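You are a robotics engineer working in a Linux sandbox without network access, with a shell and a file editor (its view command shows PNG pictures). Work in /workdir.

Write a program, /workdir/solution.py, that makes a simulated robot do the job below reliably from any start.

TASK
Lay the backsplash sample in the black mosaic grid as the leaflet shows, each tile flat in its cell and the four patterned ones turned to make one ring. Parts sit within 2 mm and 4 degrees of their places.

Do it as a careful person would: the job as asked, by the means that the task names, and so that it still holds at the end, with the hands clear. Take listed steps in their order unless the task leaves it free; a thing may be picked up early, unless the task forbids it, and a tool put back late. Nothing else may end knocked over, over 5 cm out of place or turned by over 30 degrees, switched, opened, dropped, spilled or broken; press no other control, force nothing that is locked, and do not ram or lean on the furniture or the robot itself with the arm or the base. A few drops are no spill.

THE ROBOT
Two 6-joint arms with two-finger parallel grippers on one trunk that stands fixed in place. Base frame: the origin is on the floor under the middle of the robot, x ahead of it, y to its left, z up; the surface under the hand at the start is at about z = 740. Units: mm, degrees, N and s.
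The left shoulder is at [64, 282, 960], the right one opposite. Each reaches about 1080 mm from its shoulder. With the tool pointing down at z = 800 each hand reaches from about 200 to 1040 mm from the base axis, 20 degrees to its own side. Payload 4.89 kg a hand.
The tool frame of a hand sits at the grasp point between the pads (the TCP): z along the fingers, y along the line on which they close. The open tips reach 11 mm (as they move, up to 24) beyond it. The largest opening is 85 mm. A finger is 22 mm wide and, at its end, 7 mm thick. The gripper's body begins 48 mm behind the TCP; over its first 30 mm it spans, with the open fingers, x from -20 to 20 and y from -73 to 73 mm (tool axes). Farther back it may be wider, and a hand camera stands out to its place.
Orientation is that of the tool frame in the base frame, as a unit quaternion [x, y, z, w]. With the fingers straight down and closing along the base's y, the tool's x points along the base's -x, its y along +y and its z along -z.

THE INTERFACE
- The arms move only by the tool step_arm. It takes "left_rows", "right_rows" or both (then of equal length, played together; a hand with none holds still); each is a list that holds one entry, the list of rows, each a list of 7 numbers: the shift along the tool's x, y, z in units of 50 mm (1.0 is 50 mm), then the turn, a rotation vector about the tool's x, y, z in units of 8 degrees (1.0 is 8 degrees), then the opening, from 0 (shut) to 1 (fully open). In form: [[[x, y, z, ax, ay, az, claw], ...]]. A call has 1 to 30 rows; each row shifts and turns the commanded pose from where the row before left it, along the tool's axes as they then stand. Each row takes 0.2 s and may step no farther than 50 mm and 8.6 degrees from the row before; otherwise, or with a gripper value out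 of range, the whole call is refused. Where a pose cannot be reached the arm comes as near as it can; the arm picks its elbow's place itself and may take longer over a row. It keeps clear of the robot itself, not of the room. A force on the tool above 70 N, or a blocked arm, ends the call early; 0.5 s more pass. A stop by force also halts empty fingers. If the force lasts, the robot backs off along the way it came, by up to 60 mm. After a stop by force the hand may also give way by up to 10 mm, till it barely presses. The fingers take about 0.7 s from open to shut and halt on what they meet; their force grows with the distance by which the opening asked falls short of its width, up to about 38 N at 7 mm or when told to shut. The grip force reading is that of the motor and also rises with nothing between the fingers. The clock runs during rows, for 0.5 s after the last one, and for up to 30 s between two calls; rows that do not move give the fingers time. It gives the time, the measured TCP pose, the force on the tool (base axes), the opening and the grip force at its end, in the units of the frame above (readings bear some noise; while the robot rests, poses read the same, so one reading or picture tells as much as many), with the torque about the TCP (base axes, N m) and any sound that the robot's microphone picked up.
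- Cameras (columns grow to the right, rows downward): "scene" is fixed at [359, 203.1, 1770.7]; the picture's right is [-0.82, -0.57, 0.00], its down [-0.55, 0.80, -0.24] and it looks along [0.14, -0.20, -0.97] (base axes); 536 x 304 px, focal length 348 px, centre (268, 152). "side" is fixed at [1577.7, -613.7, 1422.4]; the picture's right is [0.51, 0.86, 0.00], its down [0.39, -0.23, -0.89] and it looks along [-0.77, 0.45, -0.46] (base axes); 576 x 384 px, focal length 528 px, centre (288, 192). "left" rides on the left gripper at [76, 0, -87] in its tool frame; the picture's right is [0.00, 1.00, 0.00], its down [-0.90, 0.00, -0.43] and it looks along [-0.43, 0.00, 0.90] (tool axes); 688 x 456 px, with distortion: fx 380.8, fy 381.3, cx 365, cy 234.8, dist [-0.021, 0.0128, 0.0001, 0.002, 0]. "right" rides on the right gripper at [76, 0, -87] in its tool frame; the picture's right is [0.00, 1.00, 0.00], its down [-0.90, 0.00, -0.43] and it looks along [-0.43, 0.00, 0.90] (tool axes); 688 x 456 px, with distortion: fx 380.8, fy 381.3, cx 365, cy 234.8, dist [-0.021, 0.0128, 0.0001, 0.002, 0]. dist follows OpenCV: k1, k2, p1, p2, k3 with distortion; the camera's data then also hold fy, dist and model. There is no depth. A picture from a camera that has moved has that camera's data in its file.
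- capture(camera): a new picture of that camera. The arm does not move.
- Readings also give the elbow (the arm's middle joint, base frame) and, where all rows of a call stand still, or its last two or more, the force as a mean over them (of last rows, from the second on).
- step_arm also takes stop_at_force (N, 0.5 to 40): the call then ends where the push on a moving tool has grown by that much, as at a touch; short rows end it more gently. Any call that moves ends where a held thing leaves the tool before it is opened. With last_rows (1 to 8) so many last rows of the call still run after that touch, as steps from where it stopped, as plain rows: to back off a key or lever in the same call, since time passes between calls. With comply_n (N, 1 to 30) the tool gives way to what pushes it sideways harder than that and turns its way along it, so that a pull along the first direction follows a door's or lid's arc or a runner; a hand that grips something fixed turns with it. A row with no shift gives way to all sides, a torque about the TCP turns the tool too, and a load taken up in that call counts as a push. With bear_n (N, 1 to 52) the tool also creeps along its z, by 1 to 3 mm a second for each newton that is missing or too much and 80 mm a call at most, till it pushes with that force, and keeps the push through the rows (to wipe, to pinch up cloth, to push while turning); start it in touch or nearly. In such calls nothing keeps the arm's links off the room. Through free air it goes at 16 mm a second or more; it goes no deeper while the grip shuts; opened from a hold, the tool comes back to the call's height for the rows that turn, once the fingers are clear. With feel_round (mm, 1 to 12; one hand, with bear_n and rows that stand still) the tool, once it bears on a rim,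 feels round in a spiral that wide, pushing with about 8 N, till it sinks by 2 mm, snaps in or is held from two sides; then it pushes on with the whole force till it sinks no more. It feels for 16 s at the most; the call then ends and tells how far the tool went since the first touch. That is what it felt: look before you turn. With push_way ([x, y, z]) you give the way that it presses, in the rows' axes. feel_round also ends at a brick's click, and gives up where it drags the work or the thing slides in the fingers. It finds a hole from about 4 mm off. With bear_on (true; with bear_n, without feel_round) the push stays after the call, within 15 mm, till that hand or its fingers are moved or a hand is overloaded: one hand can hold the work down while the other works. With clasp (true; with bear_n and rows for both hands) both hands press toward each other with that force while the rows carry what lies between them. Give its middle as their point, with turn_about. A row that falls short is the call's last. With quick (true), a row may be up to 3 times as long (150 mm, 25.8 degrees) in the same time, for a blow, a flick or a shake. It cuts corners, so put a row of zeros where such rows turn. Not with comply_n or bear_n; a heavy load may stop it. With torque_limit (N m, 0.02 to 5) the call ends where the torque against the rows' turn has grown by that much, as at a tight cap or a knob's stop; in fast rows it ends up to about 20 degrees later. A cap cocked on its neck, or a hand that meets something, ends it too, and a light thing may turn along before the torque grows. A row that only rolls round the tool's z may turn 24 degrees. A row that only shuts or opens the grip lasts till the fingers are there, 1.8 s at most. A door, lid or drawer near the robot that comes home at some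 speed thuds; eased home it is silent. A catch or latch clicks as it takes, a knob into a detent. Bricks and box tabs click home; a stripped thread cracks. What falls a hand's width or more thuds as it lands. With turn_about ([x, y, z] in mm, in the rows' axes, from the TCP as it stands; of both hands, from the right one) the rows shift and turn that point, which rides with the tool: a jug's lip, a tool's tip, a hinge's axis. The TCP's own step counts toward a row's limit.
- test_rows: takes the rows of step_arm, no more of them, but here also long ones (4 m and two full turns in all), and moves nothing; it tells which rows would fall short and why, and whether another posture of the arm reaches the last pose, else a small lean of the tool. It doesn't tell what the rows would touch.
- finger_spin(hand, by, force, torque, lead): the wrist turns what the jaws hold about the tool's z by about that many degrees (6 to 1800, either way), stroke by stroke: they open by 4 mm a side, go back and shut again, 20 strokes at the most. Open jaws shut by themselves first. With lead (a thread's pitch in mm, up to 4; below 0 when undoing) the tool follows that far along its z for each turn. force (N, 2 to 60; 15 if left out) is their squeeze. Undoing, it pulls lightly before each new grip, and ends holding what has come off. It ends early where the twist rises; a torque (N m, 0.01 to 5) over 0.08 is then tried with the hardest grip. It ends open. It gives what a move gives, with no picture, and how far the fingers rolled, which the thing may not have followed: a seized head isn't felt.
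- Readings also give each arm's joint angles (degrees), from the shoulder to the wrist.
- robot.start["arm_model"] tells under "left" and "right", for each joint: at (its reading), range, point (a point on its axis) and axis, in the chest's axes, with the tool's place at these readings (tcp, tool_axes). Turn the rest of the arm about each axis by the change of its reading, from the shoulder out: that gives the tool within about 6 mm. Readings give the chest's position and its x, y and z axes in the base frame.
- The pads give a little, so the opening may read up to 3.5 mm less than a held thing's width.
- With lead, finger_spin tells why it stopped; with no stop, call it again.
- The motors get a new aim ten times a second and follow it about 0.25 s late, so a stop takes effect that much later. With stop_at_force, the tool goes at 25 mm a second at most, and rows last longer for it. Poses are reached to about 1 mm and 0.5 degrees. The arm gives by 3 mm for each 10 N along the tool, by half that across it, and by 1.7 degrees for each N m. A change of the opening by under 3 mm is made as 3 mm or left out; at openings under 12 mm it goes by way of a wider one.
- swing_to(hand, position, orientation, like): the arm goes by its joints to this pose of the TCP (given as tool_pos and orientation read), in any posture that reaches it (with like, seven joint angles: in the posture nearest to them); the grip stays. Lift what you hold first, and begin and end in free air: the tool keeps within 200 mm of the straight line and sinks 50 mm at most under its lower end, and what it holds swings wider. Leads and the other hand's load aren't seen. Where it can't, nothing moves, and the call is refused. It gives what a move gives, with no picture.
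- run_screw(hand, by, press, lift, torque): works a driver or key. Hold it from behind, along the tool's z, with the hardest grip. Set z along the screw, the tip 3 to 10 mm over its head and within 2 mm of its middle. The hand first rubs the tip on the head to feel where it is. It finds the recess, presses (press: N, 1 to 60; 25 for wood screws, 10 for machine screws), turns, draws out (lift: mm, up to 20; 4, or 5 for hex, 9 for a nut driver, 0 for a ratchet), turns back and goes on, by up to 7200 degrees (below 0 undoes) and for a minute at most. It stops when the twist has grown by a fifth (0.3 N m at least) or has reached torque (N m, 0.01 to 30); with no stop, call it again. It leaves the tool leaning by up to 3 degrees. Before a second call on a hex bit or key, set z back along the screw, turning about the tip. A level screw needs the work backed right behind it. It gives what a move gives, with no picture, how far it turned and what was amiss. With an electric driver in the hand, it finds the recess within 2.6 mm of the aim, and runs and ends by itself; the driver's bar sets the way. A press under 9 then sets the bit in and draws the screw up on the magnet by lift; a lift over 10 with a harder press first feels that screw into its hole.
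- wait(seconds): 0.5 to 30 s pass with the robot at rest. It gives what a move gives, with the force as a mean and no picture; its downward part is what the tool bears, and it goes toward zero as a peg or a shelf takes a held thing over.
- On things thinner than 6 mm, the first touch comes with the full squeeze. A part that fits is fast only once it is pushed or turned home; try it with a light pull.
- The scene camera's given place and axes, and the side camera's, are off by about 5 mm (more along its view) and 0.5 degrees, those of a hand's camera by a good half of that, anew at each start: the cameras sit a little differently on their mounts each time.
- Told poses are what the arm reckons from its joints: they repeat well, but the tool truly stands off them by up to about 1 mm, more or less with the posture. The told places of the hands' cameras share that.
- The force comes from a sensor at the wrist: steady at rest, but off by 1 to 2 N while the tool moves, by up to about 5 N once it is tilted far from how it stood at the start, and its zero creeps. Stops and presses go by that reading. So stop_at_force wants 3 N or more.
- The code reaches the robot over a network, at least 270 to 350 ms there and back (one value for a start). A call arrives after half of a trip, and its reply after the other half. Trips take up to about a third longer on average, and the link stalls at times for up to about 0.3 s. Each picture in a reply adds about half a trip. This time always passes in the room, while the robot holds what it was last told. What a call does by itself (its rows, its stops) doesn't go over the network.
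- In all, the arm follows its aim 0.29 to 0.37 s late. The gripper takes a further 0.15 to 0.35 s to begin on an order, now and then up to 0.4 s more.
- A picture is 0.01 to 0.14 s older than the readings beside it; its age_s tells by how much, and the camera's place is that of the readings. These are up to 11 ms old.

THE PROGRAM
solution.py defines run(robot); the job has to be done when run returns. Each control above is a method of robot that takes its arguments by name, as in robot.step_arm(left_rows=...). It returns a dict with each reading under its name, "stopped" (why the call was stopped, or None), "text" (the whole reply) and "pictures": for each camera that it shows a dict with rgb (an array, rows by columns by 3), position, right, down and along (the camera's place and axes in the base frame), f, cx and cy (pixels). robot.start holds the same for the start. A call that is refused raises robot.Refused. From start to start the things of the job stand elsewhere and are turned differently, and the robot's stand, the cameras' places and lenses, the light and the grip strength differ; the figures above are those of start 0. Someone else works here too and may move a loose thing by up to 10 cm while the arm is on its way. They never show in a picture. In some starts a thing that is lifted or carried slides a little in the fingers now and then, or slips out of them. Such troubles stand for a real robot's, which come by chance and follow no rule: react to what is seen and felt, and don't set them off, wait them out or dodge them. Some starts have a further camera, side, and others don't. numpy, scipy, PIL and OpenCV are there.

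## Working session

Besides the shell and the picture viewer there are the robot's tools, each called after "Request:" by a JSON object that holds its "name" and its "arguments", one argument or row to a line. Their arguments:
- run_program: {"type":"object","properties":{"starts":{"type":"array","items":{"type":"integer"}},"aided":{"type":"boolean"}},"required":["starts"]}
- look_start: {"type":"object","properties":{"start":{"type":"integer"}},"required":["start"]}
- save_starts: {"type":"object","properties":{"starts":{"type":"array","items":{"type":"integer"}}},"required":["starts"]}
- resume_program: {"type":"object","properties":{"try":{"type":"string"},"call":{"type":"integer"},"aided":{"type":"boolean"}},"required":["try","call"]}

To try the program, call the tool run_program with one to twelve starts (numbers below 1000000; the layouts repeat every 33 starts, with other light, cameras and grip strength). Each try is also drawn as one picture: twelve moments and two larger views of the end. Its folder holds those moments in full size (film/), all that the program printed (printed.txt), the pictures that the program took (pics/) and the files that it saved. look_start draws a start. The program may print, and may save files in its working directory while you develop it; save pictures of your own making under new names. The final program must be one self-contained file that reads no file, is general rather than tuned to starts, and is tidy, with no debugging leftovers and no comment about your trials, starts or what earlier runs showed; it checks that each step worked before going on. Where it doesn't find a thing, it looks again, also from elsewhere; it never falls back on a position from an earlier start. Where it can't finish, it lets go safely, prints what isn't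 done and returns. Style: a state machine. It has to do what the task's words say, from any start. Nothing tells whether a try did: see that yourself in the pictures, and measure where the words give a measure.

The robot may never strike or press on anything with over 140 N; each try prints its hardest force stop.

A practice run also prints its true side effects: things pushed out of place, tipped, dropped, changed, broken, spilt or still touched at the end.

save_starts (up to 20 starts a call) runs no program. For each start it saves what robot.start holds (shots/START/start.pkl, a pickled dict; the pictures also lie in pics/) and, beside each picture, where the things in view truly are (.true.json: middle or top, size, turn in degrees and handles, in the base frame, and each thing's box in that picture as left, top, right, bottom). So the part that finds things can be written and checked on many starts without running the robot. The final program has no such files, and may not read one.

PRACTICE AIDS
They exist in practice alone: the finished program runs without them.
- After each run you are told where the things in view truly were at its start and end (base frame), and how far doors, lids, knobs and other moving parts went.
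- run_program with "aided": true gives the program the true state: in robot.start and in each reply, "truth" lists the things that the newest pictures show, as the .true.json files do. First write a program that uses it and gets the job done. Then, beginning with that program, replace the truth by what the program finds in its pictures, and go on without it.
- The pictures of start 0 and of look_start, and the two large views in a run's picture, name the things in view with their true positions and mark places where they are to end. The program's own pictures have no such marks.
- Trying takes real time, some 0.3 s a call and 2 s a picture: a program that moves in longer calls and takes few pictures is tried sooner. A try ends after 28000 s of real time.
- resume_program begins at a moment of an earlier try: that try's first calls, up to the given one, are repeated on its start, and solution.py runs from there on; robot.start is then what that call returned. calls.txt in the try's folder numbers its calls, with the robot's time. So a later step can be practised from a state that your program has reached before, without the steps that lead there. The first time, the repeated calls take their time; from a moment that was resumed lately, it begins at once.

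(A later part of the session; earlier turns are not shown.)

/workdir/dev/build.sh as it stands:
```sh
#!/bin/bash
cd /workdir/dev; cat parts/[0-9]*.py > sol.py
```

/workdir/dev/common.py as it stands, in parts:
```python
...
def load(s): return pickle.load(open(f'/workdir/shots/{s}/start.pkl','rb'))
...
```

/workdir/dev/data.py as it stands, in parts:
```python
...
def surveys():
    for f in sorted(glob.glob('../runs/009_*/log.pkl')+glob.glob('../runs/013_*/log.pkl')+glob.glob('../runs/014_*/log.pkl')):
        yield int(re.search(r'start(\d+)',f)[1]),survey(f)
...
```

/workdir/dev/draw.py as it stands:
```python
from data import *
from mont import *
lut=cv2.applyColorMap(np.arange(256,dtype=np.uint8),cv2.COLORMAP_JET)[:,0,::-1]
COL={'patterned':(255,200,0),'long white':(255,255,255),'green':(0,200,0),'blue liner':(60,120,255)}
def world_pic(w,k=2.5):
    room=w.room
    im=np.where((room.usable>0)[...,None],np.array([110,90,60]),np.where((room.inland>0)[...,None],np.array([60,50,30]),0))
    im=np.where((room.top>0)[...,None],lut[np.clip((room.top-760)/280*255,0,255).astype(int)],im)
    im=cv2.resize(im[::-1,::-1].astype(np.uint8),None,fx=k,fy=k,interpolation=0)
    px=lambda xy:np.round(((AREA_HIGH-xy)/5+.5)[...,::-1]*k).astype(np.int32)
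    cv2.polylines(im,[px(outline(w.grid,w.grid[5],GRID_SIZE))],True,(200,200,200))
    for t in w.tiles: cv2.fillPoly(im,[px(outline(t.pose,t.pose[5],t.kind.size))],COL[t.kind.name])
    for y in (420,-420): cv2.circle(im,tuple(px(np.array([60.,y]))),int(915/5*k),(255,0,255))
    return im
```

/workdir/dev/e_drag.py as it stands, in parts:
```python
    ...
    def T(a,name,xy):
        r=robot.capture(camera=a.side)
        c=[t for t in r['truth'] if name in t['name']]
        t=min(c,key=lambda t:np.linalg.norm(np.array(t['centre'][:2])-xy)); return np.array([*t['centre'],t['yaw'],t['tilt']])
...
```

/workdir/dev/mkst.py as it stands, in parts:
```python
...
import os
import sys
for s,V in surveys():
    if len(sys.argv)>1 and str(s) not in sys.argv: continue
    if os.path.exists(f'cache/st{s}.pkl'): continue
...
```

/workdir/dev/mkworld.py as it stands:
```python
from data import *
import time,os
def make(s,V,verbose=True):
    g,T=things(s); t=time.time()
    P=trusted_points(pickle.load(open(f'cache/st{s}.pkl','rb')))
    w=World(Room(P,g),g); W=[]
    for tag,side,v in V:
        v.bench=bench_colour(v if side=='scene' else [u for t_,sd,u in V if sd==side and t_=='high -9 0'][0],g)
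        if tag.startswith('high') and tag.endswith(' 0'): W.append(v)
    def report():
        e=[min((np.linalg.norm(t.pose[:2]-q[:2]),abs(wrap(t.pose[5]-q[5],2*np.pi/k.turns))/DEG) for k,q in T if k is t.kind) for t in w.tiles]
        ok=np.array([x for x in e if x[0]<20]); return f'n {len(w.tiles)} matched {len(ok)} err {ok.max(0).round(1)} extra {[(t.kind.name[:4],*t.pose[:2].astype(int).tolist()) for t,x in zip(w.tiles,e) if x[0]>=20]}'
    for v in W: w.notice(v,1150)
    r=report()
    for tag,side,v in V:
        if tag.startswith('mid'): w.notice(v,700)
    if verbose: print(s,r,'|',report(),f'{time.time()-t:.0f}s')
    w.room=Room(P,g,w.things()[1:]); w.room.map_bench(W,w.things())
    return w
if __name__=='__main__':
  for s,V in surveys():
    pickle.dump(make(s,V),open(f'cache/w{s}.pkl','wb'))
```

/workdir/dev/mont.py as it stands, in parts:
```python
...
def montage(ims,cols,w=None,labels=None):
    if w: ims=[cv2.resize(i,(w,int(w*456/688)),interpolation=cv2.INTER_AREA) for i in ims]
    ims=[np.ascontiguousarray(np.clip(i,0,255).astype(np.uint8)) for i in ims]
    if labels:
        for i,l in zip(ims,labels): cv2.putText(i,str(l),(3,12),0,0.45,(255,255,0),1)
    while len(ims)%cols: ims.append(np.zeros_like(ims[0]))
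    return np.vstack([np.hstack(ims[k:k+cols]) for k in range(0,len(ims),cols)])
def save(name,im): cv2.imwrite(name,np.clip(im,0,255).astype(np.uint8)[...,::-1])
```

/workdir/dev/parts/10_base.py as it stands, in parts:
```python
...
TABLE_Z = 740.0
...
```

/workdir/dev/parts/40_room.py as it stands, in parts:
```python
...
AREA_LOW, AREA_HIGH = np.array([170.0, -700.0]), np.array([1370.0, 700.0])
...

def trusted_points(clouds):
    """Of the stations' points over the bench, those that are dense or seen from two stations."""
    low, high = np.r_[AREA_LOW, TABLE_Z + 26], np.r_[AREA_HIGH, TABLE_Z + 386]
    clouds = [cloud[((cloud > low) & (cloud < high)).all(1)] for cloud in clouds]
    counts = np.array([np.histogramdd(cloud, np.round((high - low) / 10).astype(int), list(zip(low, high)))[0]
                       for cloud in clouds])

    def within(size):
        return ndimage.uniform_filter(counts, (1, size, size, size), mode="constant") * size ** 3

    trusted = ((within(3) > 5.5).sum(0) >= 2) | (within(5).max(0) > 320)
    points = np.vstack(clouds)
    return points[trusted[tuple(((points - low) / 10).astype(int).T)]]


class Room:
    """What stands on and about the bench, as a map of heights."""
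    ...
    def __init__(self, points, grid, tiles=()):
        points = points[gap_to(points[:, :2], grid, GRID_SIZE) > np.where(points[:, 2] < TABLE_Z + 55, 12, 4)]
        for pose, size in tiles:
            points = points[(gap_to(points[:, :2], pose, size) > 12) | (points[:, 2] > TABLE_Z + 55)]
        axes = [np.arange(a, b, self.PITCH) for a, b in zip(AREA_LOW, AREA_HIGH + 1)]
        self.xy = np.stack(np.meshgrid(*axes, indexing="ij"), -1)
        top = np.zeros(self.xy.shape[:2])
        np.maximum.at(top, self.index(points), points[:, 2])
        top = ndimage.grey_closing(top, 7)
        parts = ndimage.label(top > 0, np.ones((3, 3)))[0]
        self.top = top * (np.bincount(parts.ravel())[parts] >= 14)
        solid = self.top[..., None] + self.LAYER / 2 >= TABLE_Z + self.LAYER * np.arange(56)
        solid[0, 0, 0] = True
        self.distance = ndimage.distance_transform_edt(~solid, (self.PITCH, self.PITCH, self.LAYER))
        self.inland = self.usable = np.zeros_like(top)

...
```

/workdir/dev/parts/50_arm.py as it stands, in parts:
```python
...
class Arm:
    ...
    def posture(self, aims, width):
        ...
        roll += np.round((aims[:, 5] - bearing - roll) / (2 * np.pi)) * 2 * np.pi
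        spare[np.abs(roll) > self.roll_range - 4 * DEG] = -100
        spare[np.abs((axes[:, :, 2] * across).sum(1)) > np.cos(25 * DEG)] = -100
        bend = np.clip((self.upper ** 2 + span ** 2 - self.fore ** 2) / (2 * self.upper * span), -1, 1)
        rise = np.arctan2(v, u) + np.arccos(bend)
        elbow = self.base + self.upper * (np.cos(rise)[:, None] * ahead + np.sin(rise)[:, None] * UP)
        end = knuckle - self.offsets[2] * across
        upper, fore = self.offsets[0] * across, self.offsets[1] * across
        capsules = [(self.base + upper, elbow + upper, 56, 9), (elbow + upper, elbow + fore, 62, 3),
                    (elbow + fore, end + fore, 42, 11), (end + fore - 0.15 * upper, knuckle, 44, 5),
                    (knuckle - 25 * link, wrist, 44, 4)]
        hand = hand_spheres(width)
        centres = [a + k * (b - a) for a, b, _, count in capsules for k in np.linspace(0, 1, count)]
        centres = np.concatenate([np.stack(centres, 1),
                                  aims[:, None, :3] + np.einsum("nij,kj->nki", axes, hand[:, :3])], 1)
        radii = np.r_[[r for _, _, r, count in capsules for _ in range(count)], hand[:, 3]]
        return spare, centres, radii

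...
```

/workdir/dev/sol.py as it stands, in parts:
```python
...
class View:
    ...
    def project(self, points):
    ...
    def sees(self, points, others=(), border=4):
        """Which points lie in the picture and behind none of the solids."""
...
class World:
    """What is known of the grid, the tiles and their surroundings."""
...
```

View /workdir/dev/a.png

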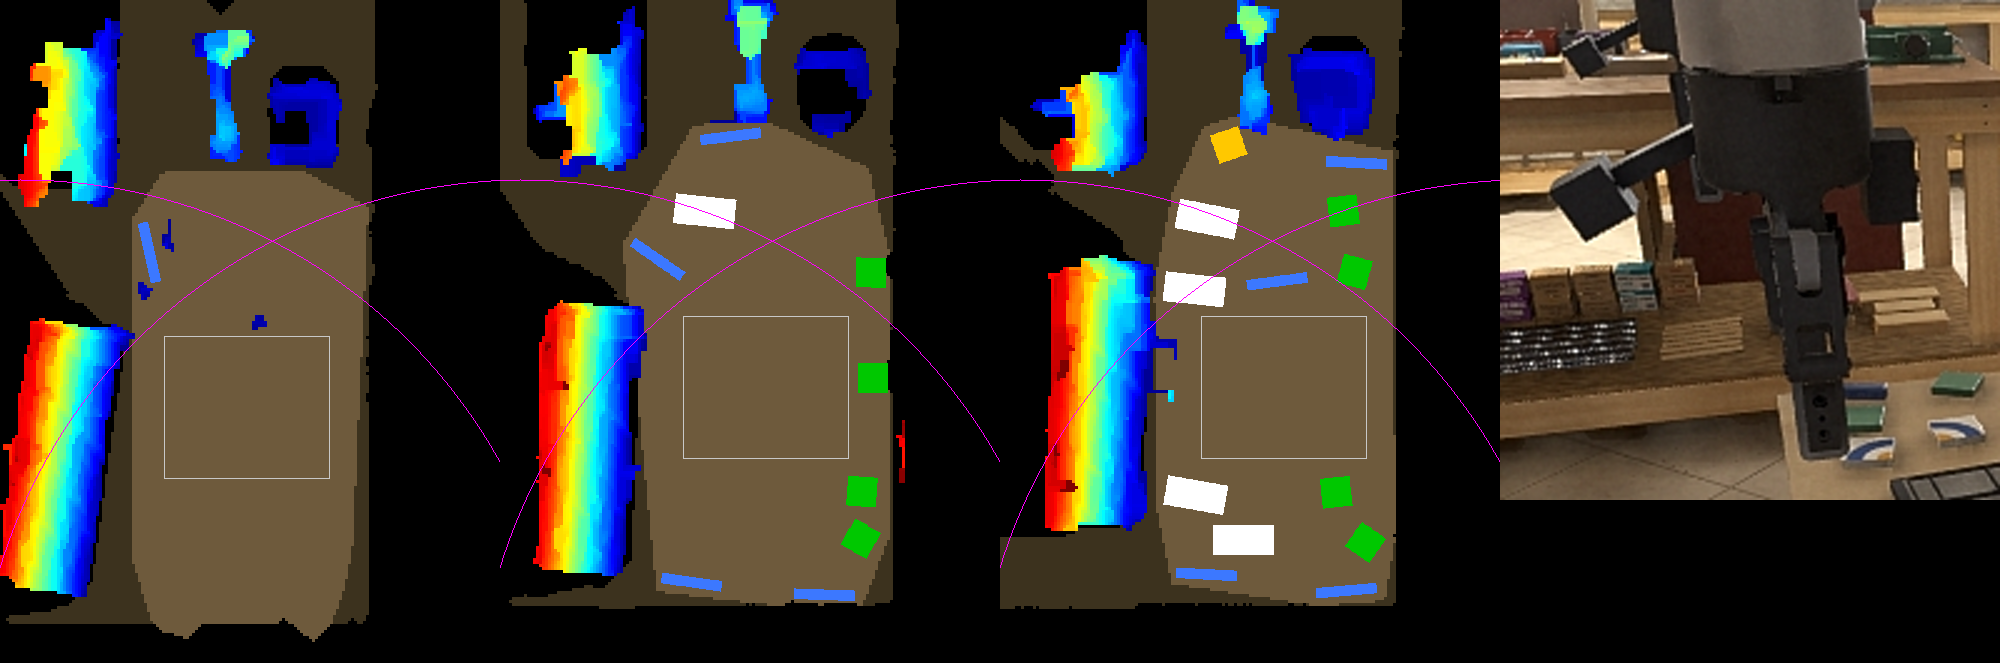

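```bash
cd /workdir/dev; python3 - <<'E'
s=open('parts/40_room.py').read()
s=s.replace('''def trusted_points(clouds):
    """Of the stations' points over the bench, those that are dense or seen from two stations."""
    low, high = np.r_[AREA_LOW, TABLE_Z + 26], np.r_[AREA_HIGH, TABLE_Z + 386]
    clouds = [cloud[((cloud > low) & (cloud < high)).all(1)] for cloud in clouds]
''','''def before_plain_bench(view, points):
    """Which points would stand where a picture shows nothing but bench."""
    logs = np.log(cv2.GaussianBlur(view.rgb, (0, 0), 1.0) + 8) - np.log(view.bench + 8)
    tan = np.hypot(2 * (logs[..., 1] - logs[..., 0]), logs[..., 2] - logs[..., 0]) < 0.16
    plain = ndimage.binary_erosion(tan & (logs.mean(-1) > -0.7), np.ones((7, 7)))
    found = view.sees(points)
    found[found] = plain[tuple(np.round(view.project(points[found])).astype(int).T[::-1])]
    return found


def trusted_points(clouds, views):
    """The stations' points that no picture belies and that are dense or seen from two stations."""
    low, high = np.r_[AREA_LOW, TABLE_Z + 26], np.r_[AREA_HIGH, TABLE_Z + 386]
    clouds = [cloud[((cloud > low) & (cloud < high)).all(1)] for cloud in clouds]
    for view in views:
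        clouds = [cloud[~before_plain_bench(view, cloud)] for cloud in clouds]
''')
s=s.replace('''        parts = ndimage.label(top > 0, np.ones((3, 3)))[0]
        self.top = top * (np.bincount(parts.ravel())[parts] >= 14)
''','''        parts = ndimage.label(ndimage.binary_opening(top > 0, np.ones((3, 3))))[0]
        large = (parts > 0) & (np.bincount(parts.ravel())[parts] >= 20)
        self.top = top * ndimage.binary_dilation(large, np.ones((3, 3)))
''')
open('parts/40_room.py','w').write(s)
s=open('parts/50_arm.py').read()
s=s.replace('''(self.base + upper, elbow + upper, 56, 9), (elbow + upper, elbow + fore, 62, 3),
                    (elbow + fore, end + fore, 42, 11), (end + fore - 0.15 * upper, knuckle, 44, 5),
                    (knuckle - 25 * link, wrist, 44, 4)]''','''(self.base + upper, elbow + upper, 62, 9), (elbow + upper, elbow + fore, 68, 3),
                    (elbow + fore, end + fore, 48, 11), (end + fore - 0.15 * upper, knuckle, 50, 5),
                    (knuckle - 25 * link, wrist, 50, 4)]''')
open('parts/50_arm.py','w').write(s)
s=open('mkworld.py').read()
s=s.replace('''    P=trusted_points(pickle.load(open(f'cache/st{s}.pkl','rb')))
    w=World(Room(P,g),g); W=[]
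''','''    W=[]
''').replace('''    def report''','''    P=trusted_points(pickle.load(open(f'cache/st{s}.pkl','rb')),W); w=World(Room(P,g),g)
    def report''')
s=s.replace("  for s,V in surveys():\n","  import sys\n  for s,V in list(surveys())[int(sys.argv[1])::2]:\n")
open('mkworld.py','w').write(s)
E
./build.sh; export OMP_NUM_THREADS=1; (python3 mkworld.py 0 & python3 mkworld.py 1; wait) >/dev/null; python3 t_plan.py; python3 - <<'E'
from draw import *
ims=[]
F=sorted(glob.glob('cache/w*.pkl'))
for f in F: ims.append(world_pic(pickle.load(open(f,'rb')),1.6)[:,:400])
save('a.png',montage(ims,4,None,F))
E
```

```text
33 16 10s max 1.7 l l r r-7 r l l l l r drag(g,r(0, 15, 0, 0),60) r-7 drag(g,l(0, 15, 20, 0),20) l-7 r r r drag(b,r(0, 28, 0, 0),40) l
35 16 9s max 1.4 l l r r r l l move(b,r) drag(l,r(0, 28, 0, 0),100) r r r r l l l-12 r drag(b,r(0, 15, 0, 0),30) r-22
40 16 8s max 1.1 l r r l l l l l-22 l l r drag(g,r(0, 15, 0, 0),20) r-7 l l l drag(b,l(0, 15, 0, 0),40) l-12
41 7 4s max 1.8 l l l l l l drag(l,r(0, 28, 0, 0),30) l-22 STUCK long white [[984.0, 144.0]] cells [2, 2, 2, 2, 2, 2, 2, 2, 2]
44 16 9s max 1.8 r r r move(l,r) drag(p,l(0, 28, 0, 0),70) r-7 r l l drag(l,r(0, 28, 0, 0),80) r-22 r r r7 l l l r-22 drag(b,r(0, 38, 0, -90),130) r-22
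46 16 21s max 5.1 r r drag(p,r(0, 15, 0, 0),40) r-7 drag(p,r(1, 46, 0, -160),100) l l l l drag(l,r(0, 28, 0, 0),80) l-22 l l r drag(b,l(0, 15, 0, 0),50) drag(g,l(0, 28, 0, 0),80) r-7 r r r l
49 16 9s max 1.4 r r l r r r l l r r drag(g,l(0, 28, 0, 0),80) r-7 drag(g,l(0, 28, 0, 0),80) l-7 l l r r
50 15 16s max 3.0 l l r drag(p,r(0, 15, 0, 0),50) r7 l l drag(l,l(0, 15, 0, 0),30) l22 drag(l,r(0, 28, 0, 0),50) l22 l l r r r r drag(b,r(0, 28, 0, 0),80) l-22 STUCK blue liner [[1046.0, 69.0]] cells [1]
53 16 9s max 2.1 r r r l l r r r r r l l-7 l l r drag(b,r(0, 38, 0, 90),140) move(b,r) l-22
54 3 1s max 0.5 r l l STUCK patterned [[1038.0, 87.0]] cells [2, 2, 2, 2, 2, 2, 2, 2, 2, 2, 2, 2, 2]
60 16 9s max 2.0 l l r r r r r22 l l r r r-7 l l drag(b,r(0, 28, 0, 0),90) r drag(b,r(0, 38, 0, 90),140) r
61 3 5s max 3.4 r l drag(p,r(0, 15, 0, 0),50) r-7 STUCK patterned [[1032.0, 72.0]] cells [2, 2, 2, 2, 2, 2, 2, 2, 2, 1, 2, 1, 2]
```

View /workdir/dev/a.png

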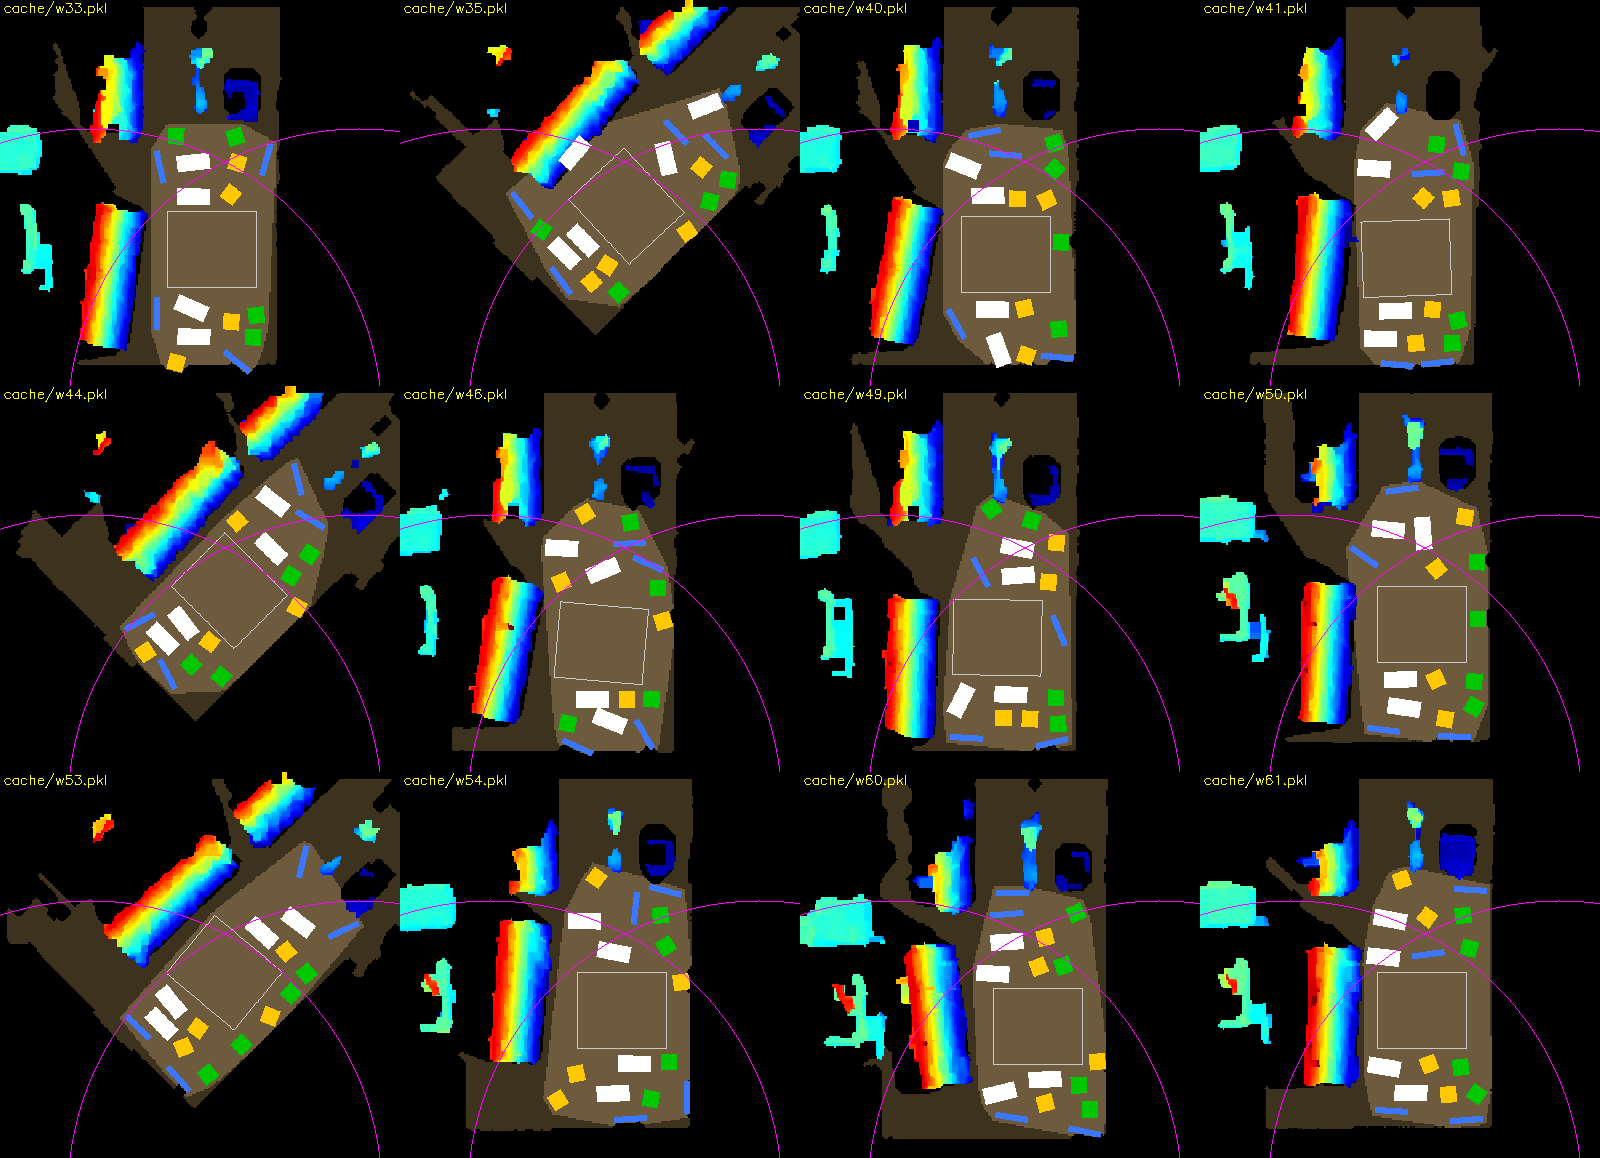

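```bash
cd /workdir/dev; wc -l parts/*.py; cat parts/10_base.py parts/20_view.py
```

```text
  163 parts/10_base.py
  177 parts/20_view.py
  171 parts/30_find.py
  128 parts/40_room.py
  147 parts/45_world.py
  180 parts/50_arm.py
  374 parts/60_plan.py
 1340 total
"""Lays the backsplash sample in the mosaic grid, in the leaflet's order.

Lengths are in mm and angles in radians. A pose of a tile or of the grid is
[x, y, z, roll, pitch, yaw] of its middle in the base frame.
"""
import itertools
from dataclasses import dataclass, field

import cv2
import numpy as np
from scipy import ndimage
from scipy.optimize import linear_sum_assignment
from scipy.spatial import ConvexHull
from scipy.spatial.transform import Rotation

DEG = np.pi / 180
UP = np.array([0.0, 0.0, 1.0])

# ---------------------------------------------------------------- the things

TABLE_Z = 740.0
GRID_SIZE = np.array([236.0, 276.0, 20.0])
GRID_Z = TABLE_Z + GRID_SIZE[2] / 2
GRID_FLOOR = 5.0        # heights over the grid's middle
GRID_RIDGE = 9.0
GRID_PLATE = 2.0
RIB_FOOT = 1.55         # half widths of a rib
RIB_CREST = 0.4


@dataclass(frozen=True)
class Kind:
    name: str
    colour: str
    size: tuple
    rounding: float
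    turns: int          # in how many ways it looks the same from above


PATTERNED = Kind("patterned", "white", (48.0, 48.0, 10.0), 1.5, 1)
WHITE = Kind("long white", "white", (100.0, 48.0, 10.0), 1.5, 2)
GREEN = Kind("green", "green", (48.0, 48.0, 10.0), 1.5, 4)
LINER = Kind("blue liner", "blue", (100.0, 16.0, 16.0), 3.0, 2)
KINDS = (PATTERNED, WHITE, GREEN, LINER)
DOT_RADIUS, ARC_RADIUS, ARC_WIDTH = 13.7, 34.8, 16.4    # the pattern, from its yellow corner

# The leaflet's steps: kind, x, y and yaw in the grid. A patterned tile has its
# yellow corner at its own (-x, -y), so these yaws turn the arcs into one ring.
PLAN = (
    [(PATTERNED, 26 * sx, 26 * sy, q * 90 * DEG)
     for q, (sx, sy) in enumerate([(1, 1), (-1, 1), (-1, -1), (1, -1)])]
    + [(WHITE, 0, 78 * s, 0.0) for s in (1, -1)]
    + [(WHITE, 78 * s, 0, 90 * DEG) for s in (1, -1)]
    + [(GREEN, 78 * sx, 78 * sy, 0.0) for sx in (1, -1) for sy in (1, -1)]
    + [(LINER, 52 * sx, 114 * sy, 0.0) for sx in (1, -1) for sy in (1, -1)]
)

RIBS = (
    [((104 * s, -124), (104 * s, 124)) for s in (1, -1)]
    + [((52 * s, -104), (52 * s, 104)) for s in (1, -1)]
    + [((0, 104 * s), (0, 124 * s)) for s in (1, -1)]
    + [((-104, y * s), (104, y * s)) for y in (52, 104, 124) for s in (1, -1)]
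    + [((0, -52), (0, 52)), ((-52, 0), (52, 0))]
)

# ------------------------------------------------------------------ geometry


def unit(v):
    v = np.asarray(v, float)
    return v / np.maximum(np.linalg.norm(v, axis=-1, keepdims=True), 1e-12)


def wrap(angle, period=2 * np.pi):
    return (angle + period / 2) % period - period / 2


def heading(angle):
    return np.stack([np.cos(angle), np.sin(angle)], -1)


def turned(xy, angle):
    xy = np.asarray(xy, float)
    c, s = np.cos(angle), np.sin(angle)
    return np.stack([c * xy[..., 0] - s * xy[..., 1], s * xy[..., 0] + c * xy[..., 1]], -1)


def frame_of(pose):
    """The 4 x 4 matrix of a pose."""
    frame = np.eye(4)
    frame[:3, :3] = Rotation.from_euler("xyz", pose[3:6]).as_matrix()
    frame[:3, 3] = pose[:3]
    return frame


def pose_of(frame):
    return np.r_[frame[:3, 3], Rotation.from_matrix(frame[:3, :3]).as_euler("xyz")]


def apply(frame, points):
    return points @ frame[:3, :3].T + frame[:3, 3]


def box(frame, size, centre=(0, 0, 0)):
    """A solid that can hide things from a camera."""
    return frame @ frame_of([*centre, 0, 0, 0]), np.asarray(size, float) / 2


def outline(xy, yaw, size, step=4.0):
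    """Points round a rectangle."""
    a, b = size[0] / 2, size[1] / 2
    corners = np.array([(a, b), (-a, b), (-a, -b), (a, -b), (a, b)])
    points = [np.linspace(p, q, int(np.linalg.norm(q - p) / step) + 2)
              for p, q in zip(corners, corners[1:])]
    return np.asarray(xy[:2]) + turned(np.vstack(points), yaw)


def patch(xs, ys, step=2.0):
    """Points that cover a rectangle between these bounds."""
    axes = [np.linspace(a, b, int(abs(b - a) / step) + 2) for a, b in (xs, ys)]
    return np.stack(np.meshgrid(*axes), -1).reshape(-1, 2)


def gap_to(points, pose, size):
    """How far the points lie outside a rectangle (negative inside)."""
    over = np.abs(turned(points - pose[:2], -pose[5])) - np.asarray(size[:2]) / 2
    return np.linalg.norm(np.maximum(over, 0), axis=-1) + np.minimum(over.max(-1), 0)


def rib_distance(xy):
    """How far points of the grid lie from the nearest rib's middle line."""
    return np.min([gap_to(xy - np.add(start, end) / 2, np.zeros(6), np.abs(np.subtract(end, start)))
                   for start, end in RIBS], 0)


def tip_length(width):
    """How far the finger tips reach beyond the TCP at an opening."""
    return np.interp(width, [0, 17, 34, 48, 60, 73, 85], [23.7, 23.8, 22.9, 21.2, 18.7, 15.3, 10.7])


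def gripper_boxes(tool, width):
    tip, half = tip_length(width), width / 2
    boxes = []
    for s in (1, -1):
        boxes += [box(tool, (25, 9.5, 42), (0, s * (half + 3.7), tip - 20)),
                  box(tool, (22, 13, 50), (0, s * (half + 13), tip - 28)),
                  box(tool, (40, 80, 45), (0, s * (half + 36), tip - 58))]
    return boxes


def robust_solve(residuals, start, mean, sigma, scale, rounds=4):
    """Least squares that disregards outliers, with a prior on every unknown."""
    x = np.array(start, float)
    steps = np.minimum(sigma, 1.0) * 1e-3
    for _ in range(rounds):
        r = residuals(x)
        slopes = np.stack([(residuals(x + d) - r) / s for d, s in zip(np.diag(steps), steps)], 1)
        weight = 1 / (1 + (r / scale) ** 2) ** 2 / max(scale, 1.0) ** 2
        normal = slopes.T @ (slopes * weight[:, None]) + np.diag(1 / sigma ** 2)
        x -= np.linalg.solve(normal, slopes.T @ (weight * r) + (x - mean) / sigma ** 2)
    return x, np.sqrt(np.diag(np.linalg.inv(normal)))


# -------------------------------------------------------------------- seeing


def camera_frame(picture):
    frame = np.eye(4)
    axes = np.array([picture["right"], picture["down"], picture["along"]], float).T
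    frame[:3, :3] = Rotation.from_matrix(axes).as_matrix()
    frame[:3, 3] = picture["position"]
    return frame


class View:
    """A picture with its camera; `mount` corrects the camera's told place."""

    def __init__(self, picture, mount=np.zeros(6), tool=None, width=85.0, bench=None):
        self.rgb = np.asarray(picture["rgb"], np.float32)
        self.grey = self.rgb.mean(2)
        self.focal = np.array([picture["f"], picture.get("fy", picture["f"])], float)
        self.centre = np.array([picture["cx"], picture["cy"]], float) - 0.5
        self.dist = np.array(picture.get("dist", np.zeros(5)), float)
        self.told = camera_frame(picture)
        self.tool, self.bench = tool, bench
        self.blockers = [] if tool is None else gripper_boxes(tool, width)
        self.remount(mount)

    def remount(self, mount):
        self.frame = self.told @ frame_of(mount)
        self.eye = self.frame[:3, 3]

    def depth(self, points):
        return (points - self.eye) @ self.frame[:3, 2]

    def project(self, points):
        local = (points - self.eye) @ self.frame[:3, :3]
        z = np.maximum(local[..., 2], 1e-3)
        x, y = np.clip(local[..., 0] / z, -3, 3), np.clip(local[..., 1] / z, -3, 3)
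        k1, k2, p1, p2, k3 = self.dist
        r = x * x + y * y
        radial = 1 + r * (k1 + r * (k2 + r * k3))
        bent = np.stack([x * radial + 2 * p1 * x * y + p2 * (r + 2 * x * x),
                         y * radial + 2 * p2 * x * y + p1 * (r + 2 * y * y)], -1)
        return bent * self.focal + self.centre

    def rays(self, pixels):
        """Directions through the pixels, each one mm deep."""
        matrix = np.array([[self.focal[0], 0, self.centre[0]], [0, self.focal[1], self.centre[1]], [0, 0, 1]])
        flat = cv2.undistortPoints(np.asarray(pixels, float).reshape(-1, 1, 2), matrix, self.dist)[:, 0]
        return np.c_[flat, np.ones(len(flat))] @ self.frame[:3, :3].T

    def sees(self, points, others=(), border=4):
        """Which points lie in the picture and behind none of the solids."""
        pixels = self.project(points)
        limit = np.array(self.grey.shape[::-1]) - 1 - border
        seen = (pixels >= border).all(-1) & (pixels <= limit).all(-1) & (self.depth(points) > 20)
        for frame, half in itertools.chain(self.blockers, others):
            origin = (self.eye - frame[:3, 3]) @ frame[:3, :3]
            way = (points[seen] - self.eye) @ frame[:3, :3] + 1e-9
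            a, b = (-half - origin) / way, (half - origin) / way
            enter, leave = np.minimum(a, b).max(-1), np.maximum(a, b).min(-1)
            seen[seen] = (enter > leave) | (enter > 1) | (leave < 0)
        return seen

    def sample(self, image, pixels):
        pixels = np.asarray(pixels, np.float32)
        return cv2.remap(image, pixels[..., 0], pixels[..., 1], cv2.INTER_LINEAR,
                         borderMode=cv2.BORDER_REPLICATE)


@dataclass
class Edges:
    """Points of a body's outline with the lines on which a picture shows them."""
    view: View
    points: np.ndarray
    found: np.ndarray
    normals: np.ndarray
    sought: int

    def misses(self, frame):
        return ((self.view.project(apply(frame, self.points)) - self.found) * self.normals).sum(-1)


def trace(view, frame, contour, contrast, reach, others):
    """Looks across a predicted outline for the nearest clear edge.

    The contour gives points, tangents and outward directions in the body's
    frame; `contrast` turns colour profiles into edge strengths (1 is clear).
    """
    points, tangents, outward = contour
    seen = view.sees(apply(frame, points), others) & view.sees(apply(frame, points + outward), others)
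    points, tangents, outward = points[seen], tangents[seen], outward[seen]
    if len(points) == 0:
        return Edges(view, points, points[:, :2], points[:, :2], 0)
    at = view.project(apply(frame, points))
    along = unit(view.project(apply(frame, points + tangents)) - at)
    normals = along[:, ::-1] * [1, -1]
    normals *= np.sign(((view.project(apply(frame, points + outward)) - at) * normals).sum(-1))[:, None]
    offsets = np.arange(-reach - 1.5, reach + 1.6, 0.5)
    across = at[:, None] + offsets[:, None] * normals[:, None]
    profiles = np.mean([view.sample(view.rgb, across + k * along[:, None]) for k in (-1.5, 0, 1.5)], 0)
    strength = contrast(profiles[:, :-4], profiles[:, 4:])
    offsets = offsets[2:-2]
    middle = strength[:, 1:-1]
    peaks = (middle >= strength[:, :-2]) & (middle > strength[:, 2:]) & (middle > 1)
    merit = np.where(peaks, np.sqrt(np.abs(middle)) * np.exp(-0.5 * (offsets[1:-1] / reach) ** 2), 0)
    rows, best = np.flatnonzero(merit.max(1) > 0), merit.argmax(1) + 1
    before, top, after = (strength[rows, best[rows] + k] for k in (-1, 0, 1))
    shift = offsets[best[rows]] + 0.25 * (before - after) / (before - 2 * top + after)
    return Edges(view, points[rows], at[rows] + shift[:, None] * normals[rows], normals[rows], len(points))


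@dataclass
class Fit:
    frame: np.ndarray
    shift: np.ndarray   # from the first guess, in its own axes
    spread: np.ndarray
    support: int        # outline points that the pictures bear out
    share: float        # of those in sight
    edges: list

    @property
    def pose(self):
        return pose_of(self.frame)


def fit_outline(views, contour_for, contrast, guess, sigma, slack, others=()):
    """Moves a body from a guessed frame, by about `slack` mm at most, till its outline meets the pictures'."""
    sigma, shift = np.array(sigma, float), np.zeros(6)

    def misses(x):
        return np.concatenate([e.misses(guess @ frame_of(x)) for e in edges])

    for share in (1, 0.6, 0.35, 0, 0):
        frame, edges, scale = guess @ frame_of(shift), [], 0
        for view in views:
            eye = (view.eye - frame[:3, 3]) @ frame[:3, :3]
            reach = max(2.0, round(share * slack * view.focal[0] / np.linalg.norm(eye)))
            edges.append(trace(view, frame, contour_for(eye), contrast, reach, others))
            scale = max(scale, reach * 0.5)
        if sum(len(e.points) for e in edges) < 8:
            return Fit(guess, np.zeros(6), sigma, 0, 0.0, [])
        shift, spread = robust_solve(misses, shift, np.zeros(6), sigma, scale, rounds=3)
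    support = int((np.abs(misses(shift)) < 1.0).sum())
    return Fit(guess @ frame_of(shift), shift, spread, support, support / sum(e.sought for e in edges), edges)


def line_contour(start, end, step, trim, outward, profile, eye):
    """One side of a long straight body: of its cross-section's corners, given
    as (outward, up), the one that stands out farthest as seen from the eye."""
    start, end = np.array([*start, 0.0]), np.array([*end, 0.0])
    tangent, length = unit(end - start), np.linalg.norm(end - start)
    eye_out, eye_up = (eye - start) @ outward, eye[2]
    out, up = max(profile, key=lambda c: (c[0] - eye_out) / (eye_up - c[1]))
    spots = np.linspace(trim, length - trim, max(2, int((length - 2 * trim) / step) + 1))
    points = start + spots[:, None] * tangent + out * outward + up * UP
    return points, np.tile(tangent, (len(spots), 1)), np.tile(outward, (len(spots), 1))


def grid_contour(eye):
    parts = []
    for start, end in RIBS:
        side = np.cross(unit(np.subtract([*end, 0], [*start, 0])), UP)
        for s in (1, -1):
            parts.append(line_contour(start, end, 5.0, 5.0, s * side,
                                      [(RIB_FOOT, GRID_FLOOR), (RIB_CREST, GRID_RIDGE)], eye))
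    a, b, c = GRID_SIZE / 2
    corners = [(a, b), (-a, b), (-a, -b), (a, -b), (a, b)]
    for start, end in zip(corners, corners[1:]):
        side = np.cross(unit(np.subtract([*end, 0], [*start, 0])), UP)
        parts.append(line_contour(start, end, 6.0, 5.0, side, [(0, -c), (0, GRID_PLATE)], eye))
    return tuple(np.vstack(p) for p in zip(*parts))


def dark_to_light(inner, outer):
    inner, outer = inner.mean(-1), outer.mean(-1)
    return (outer - inner) / 7.0 * (outer > 1.15 * inner)
```

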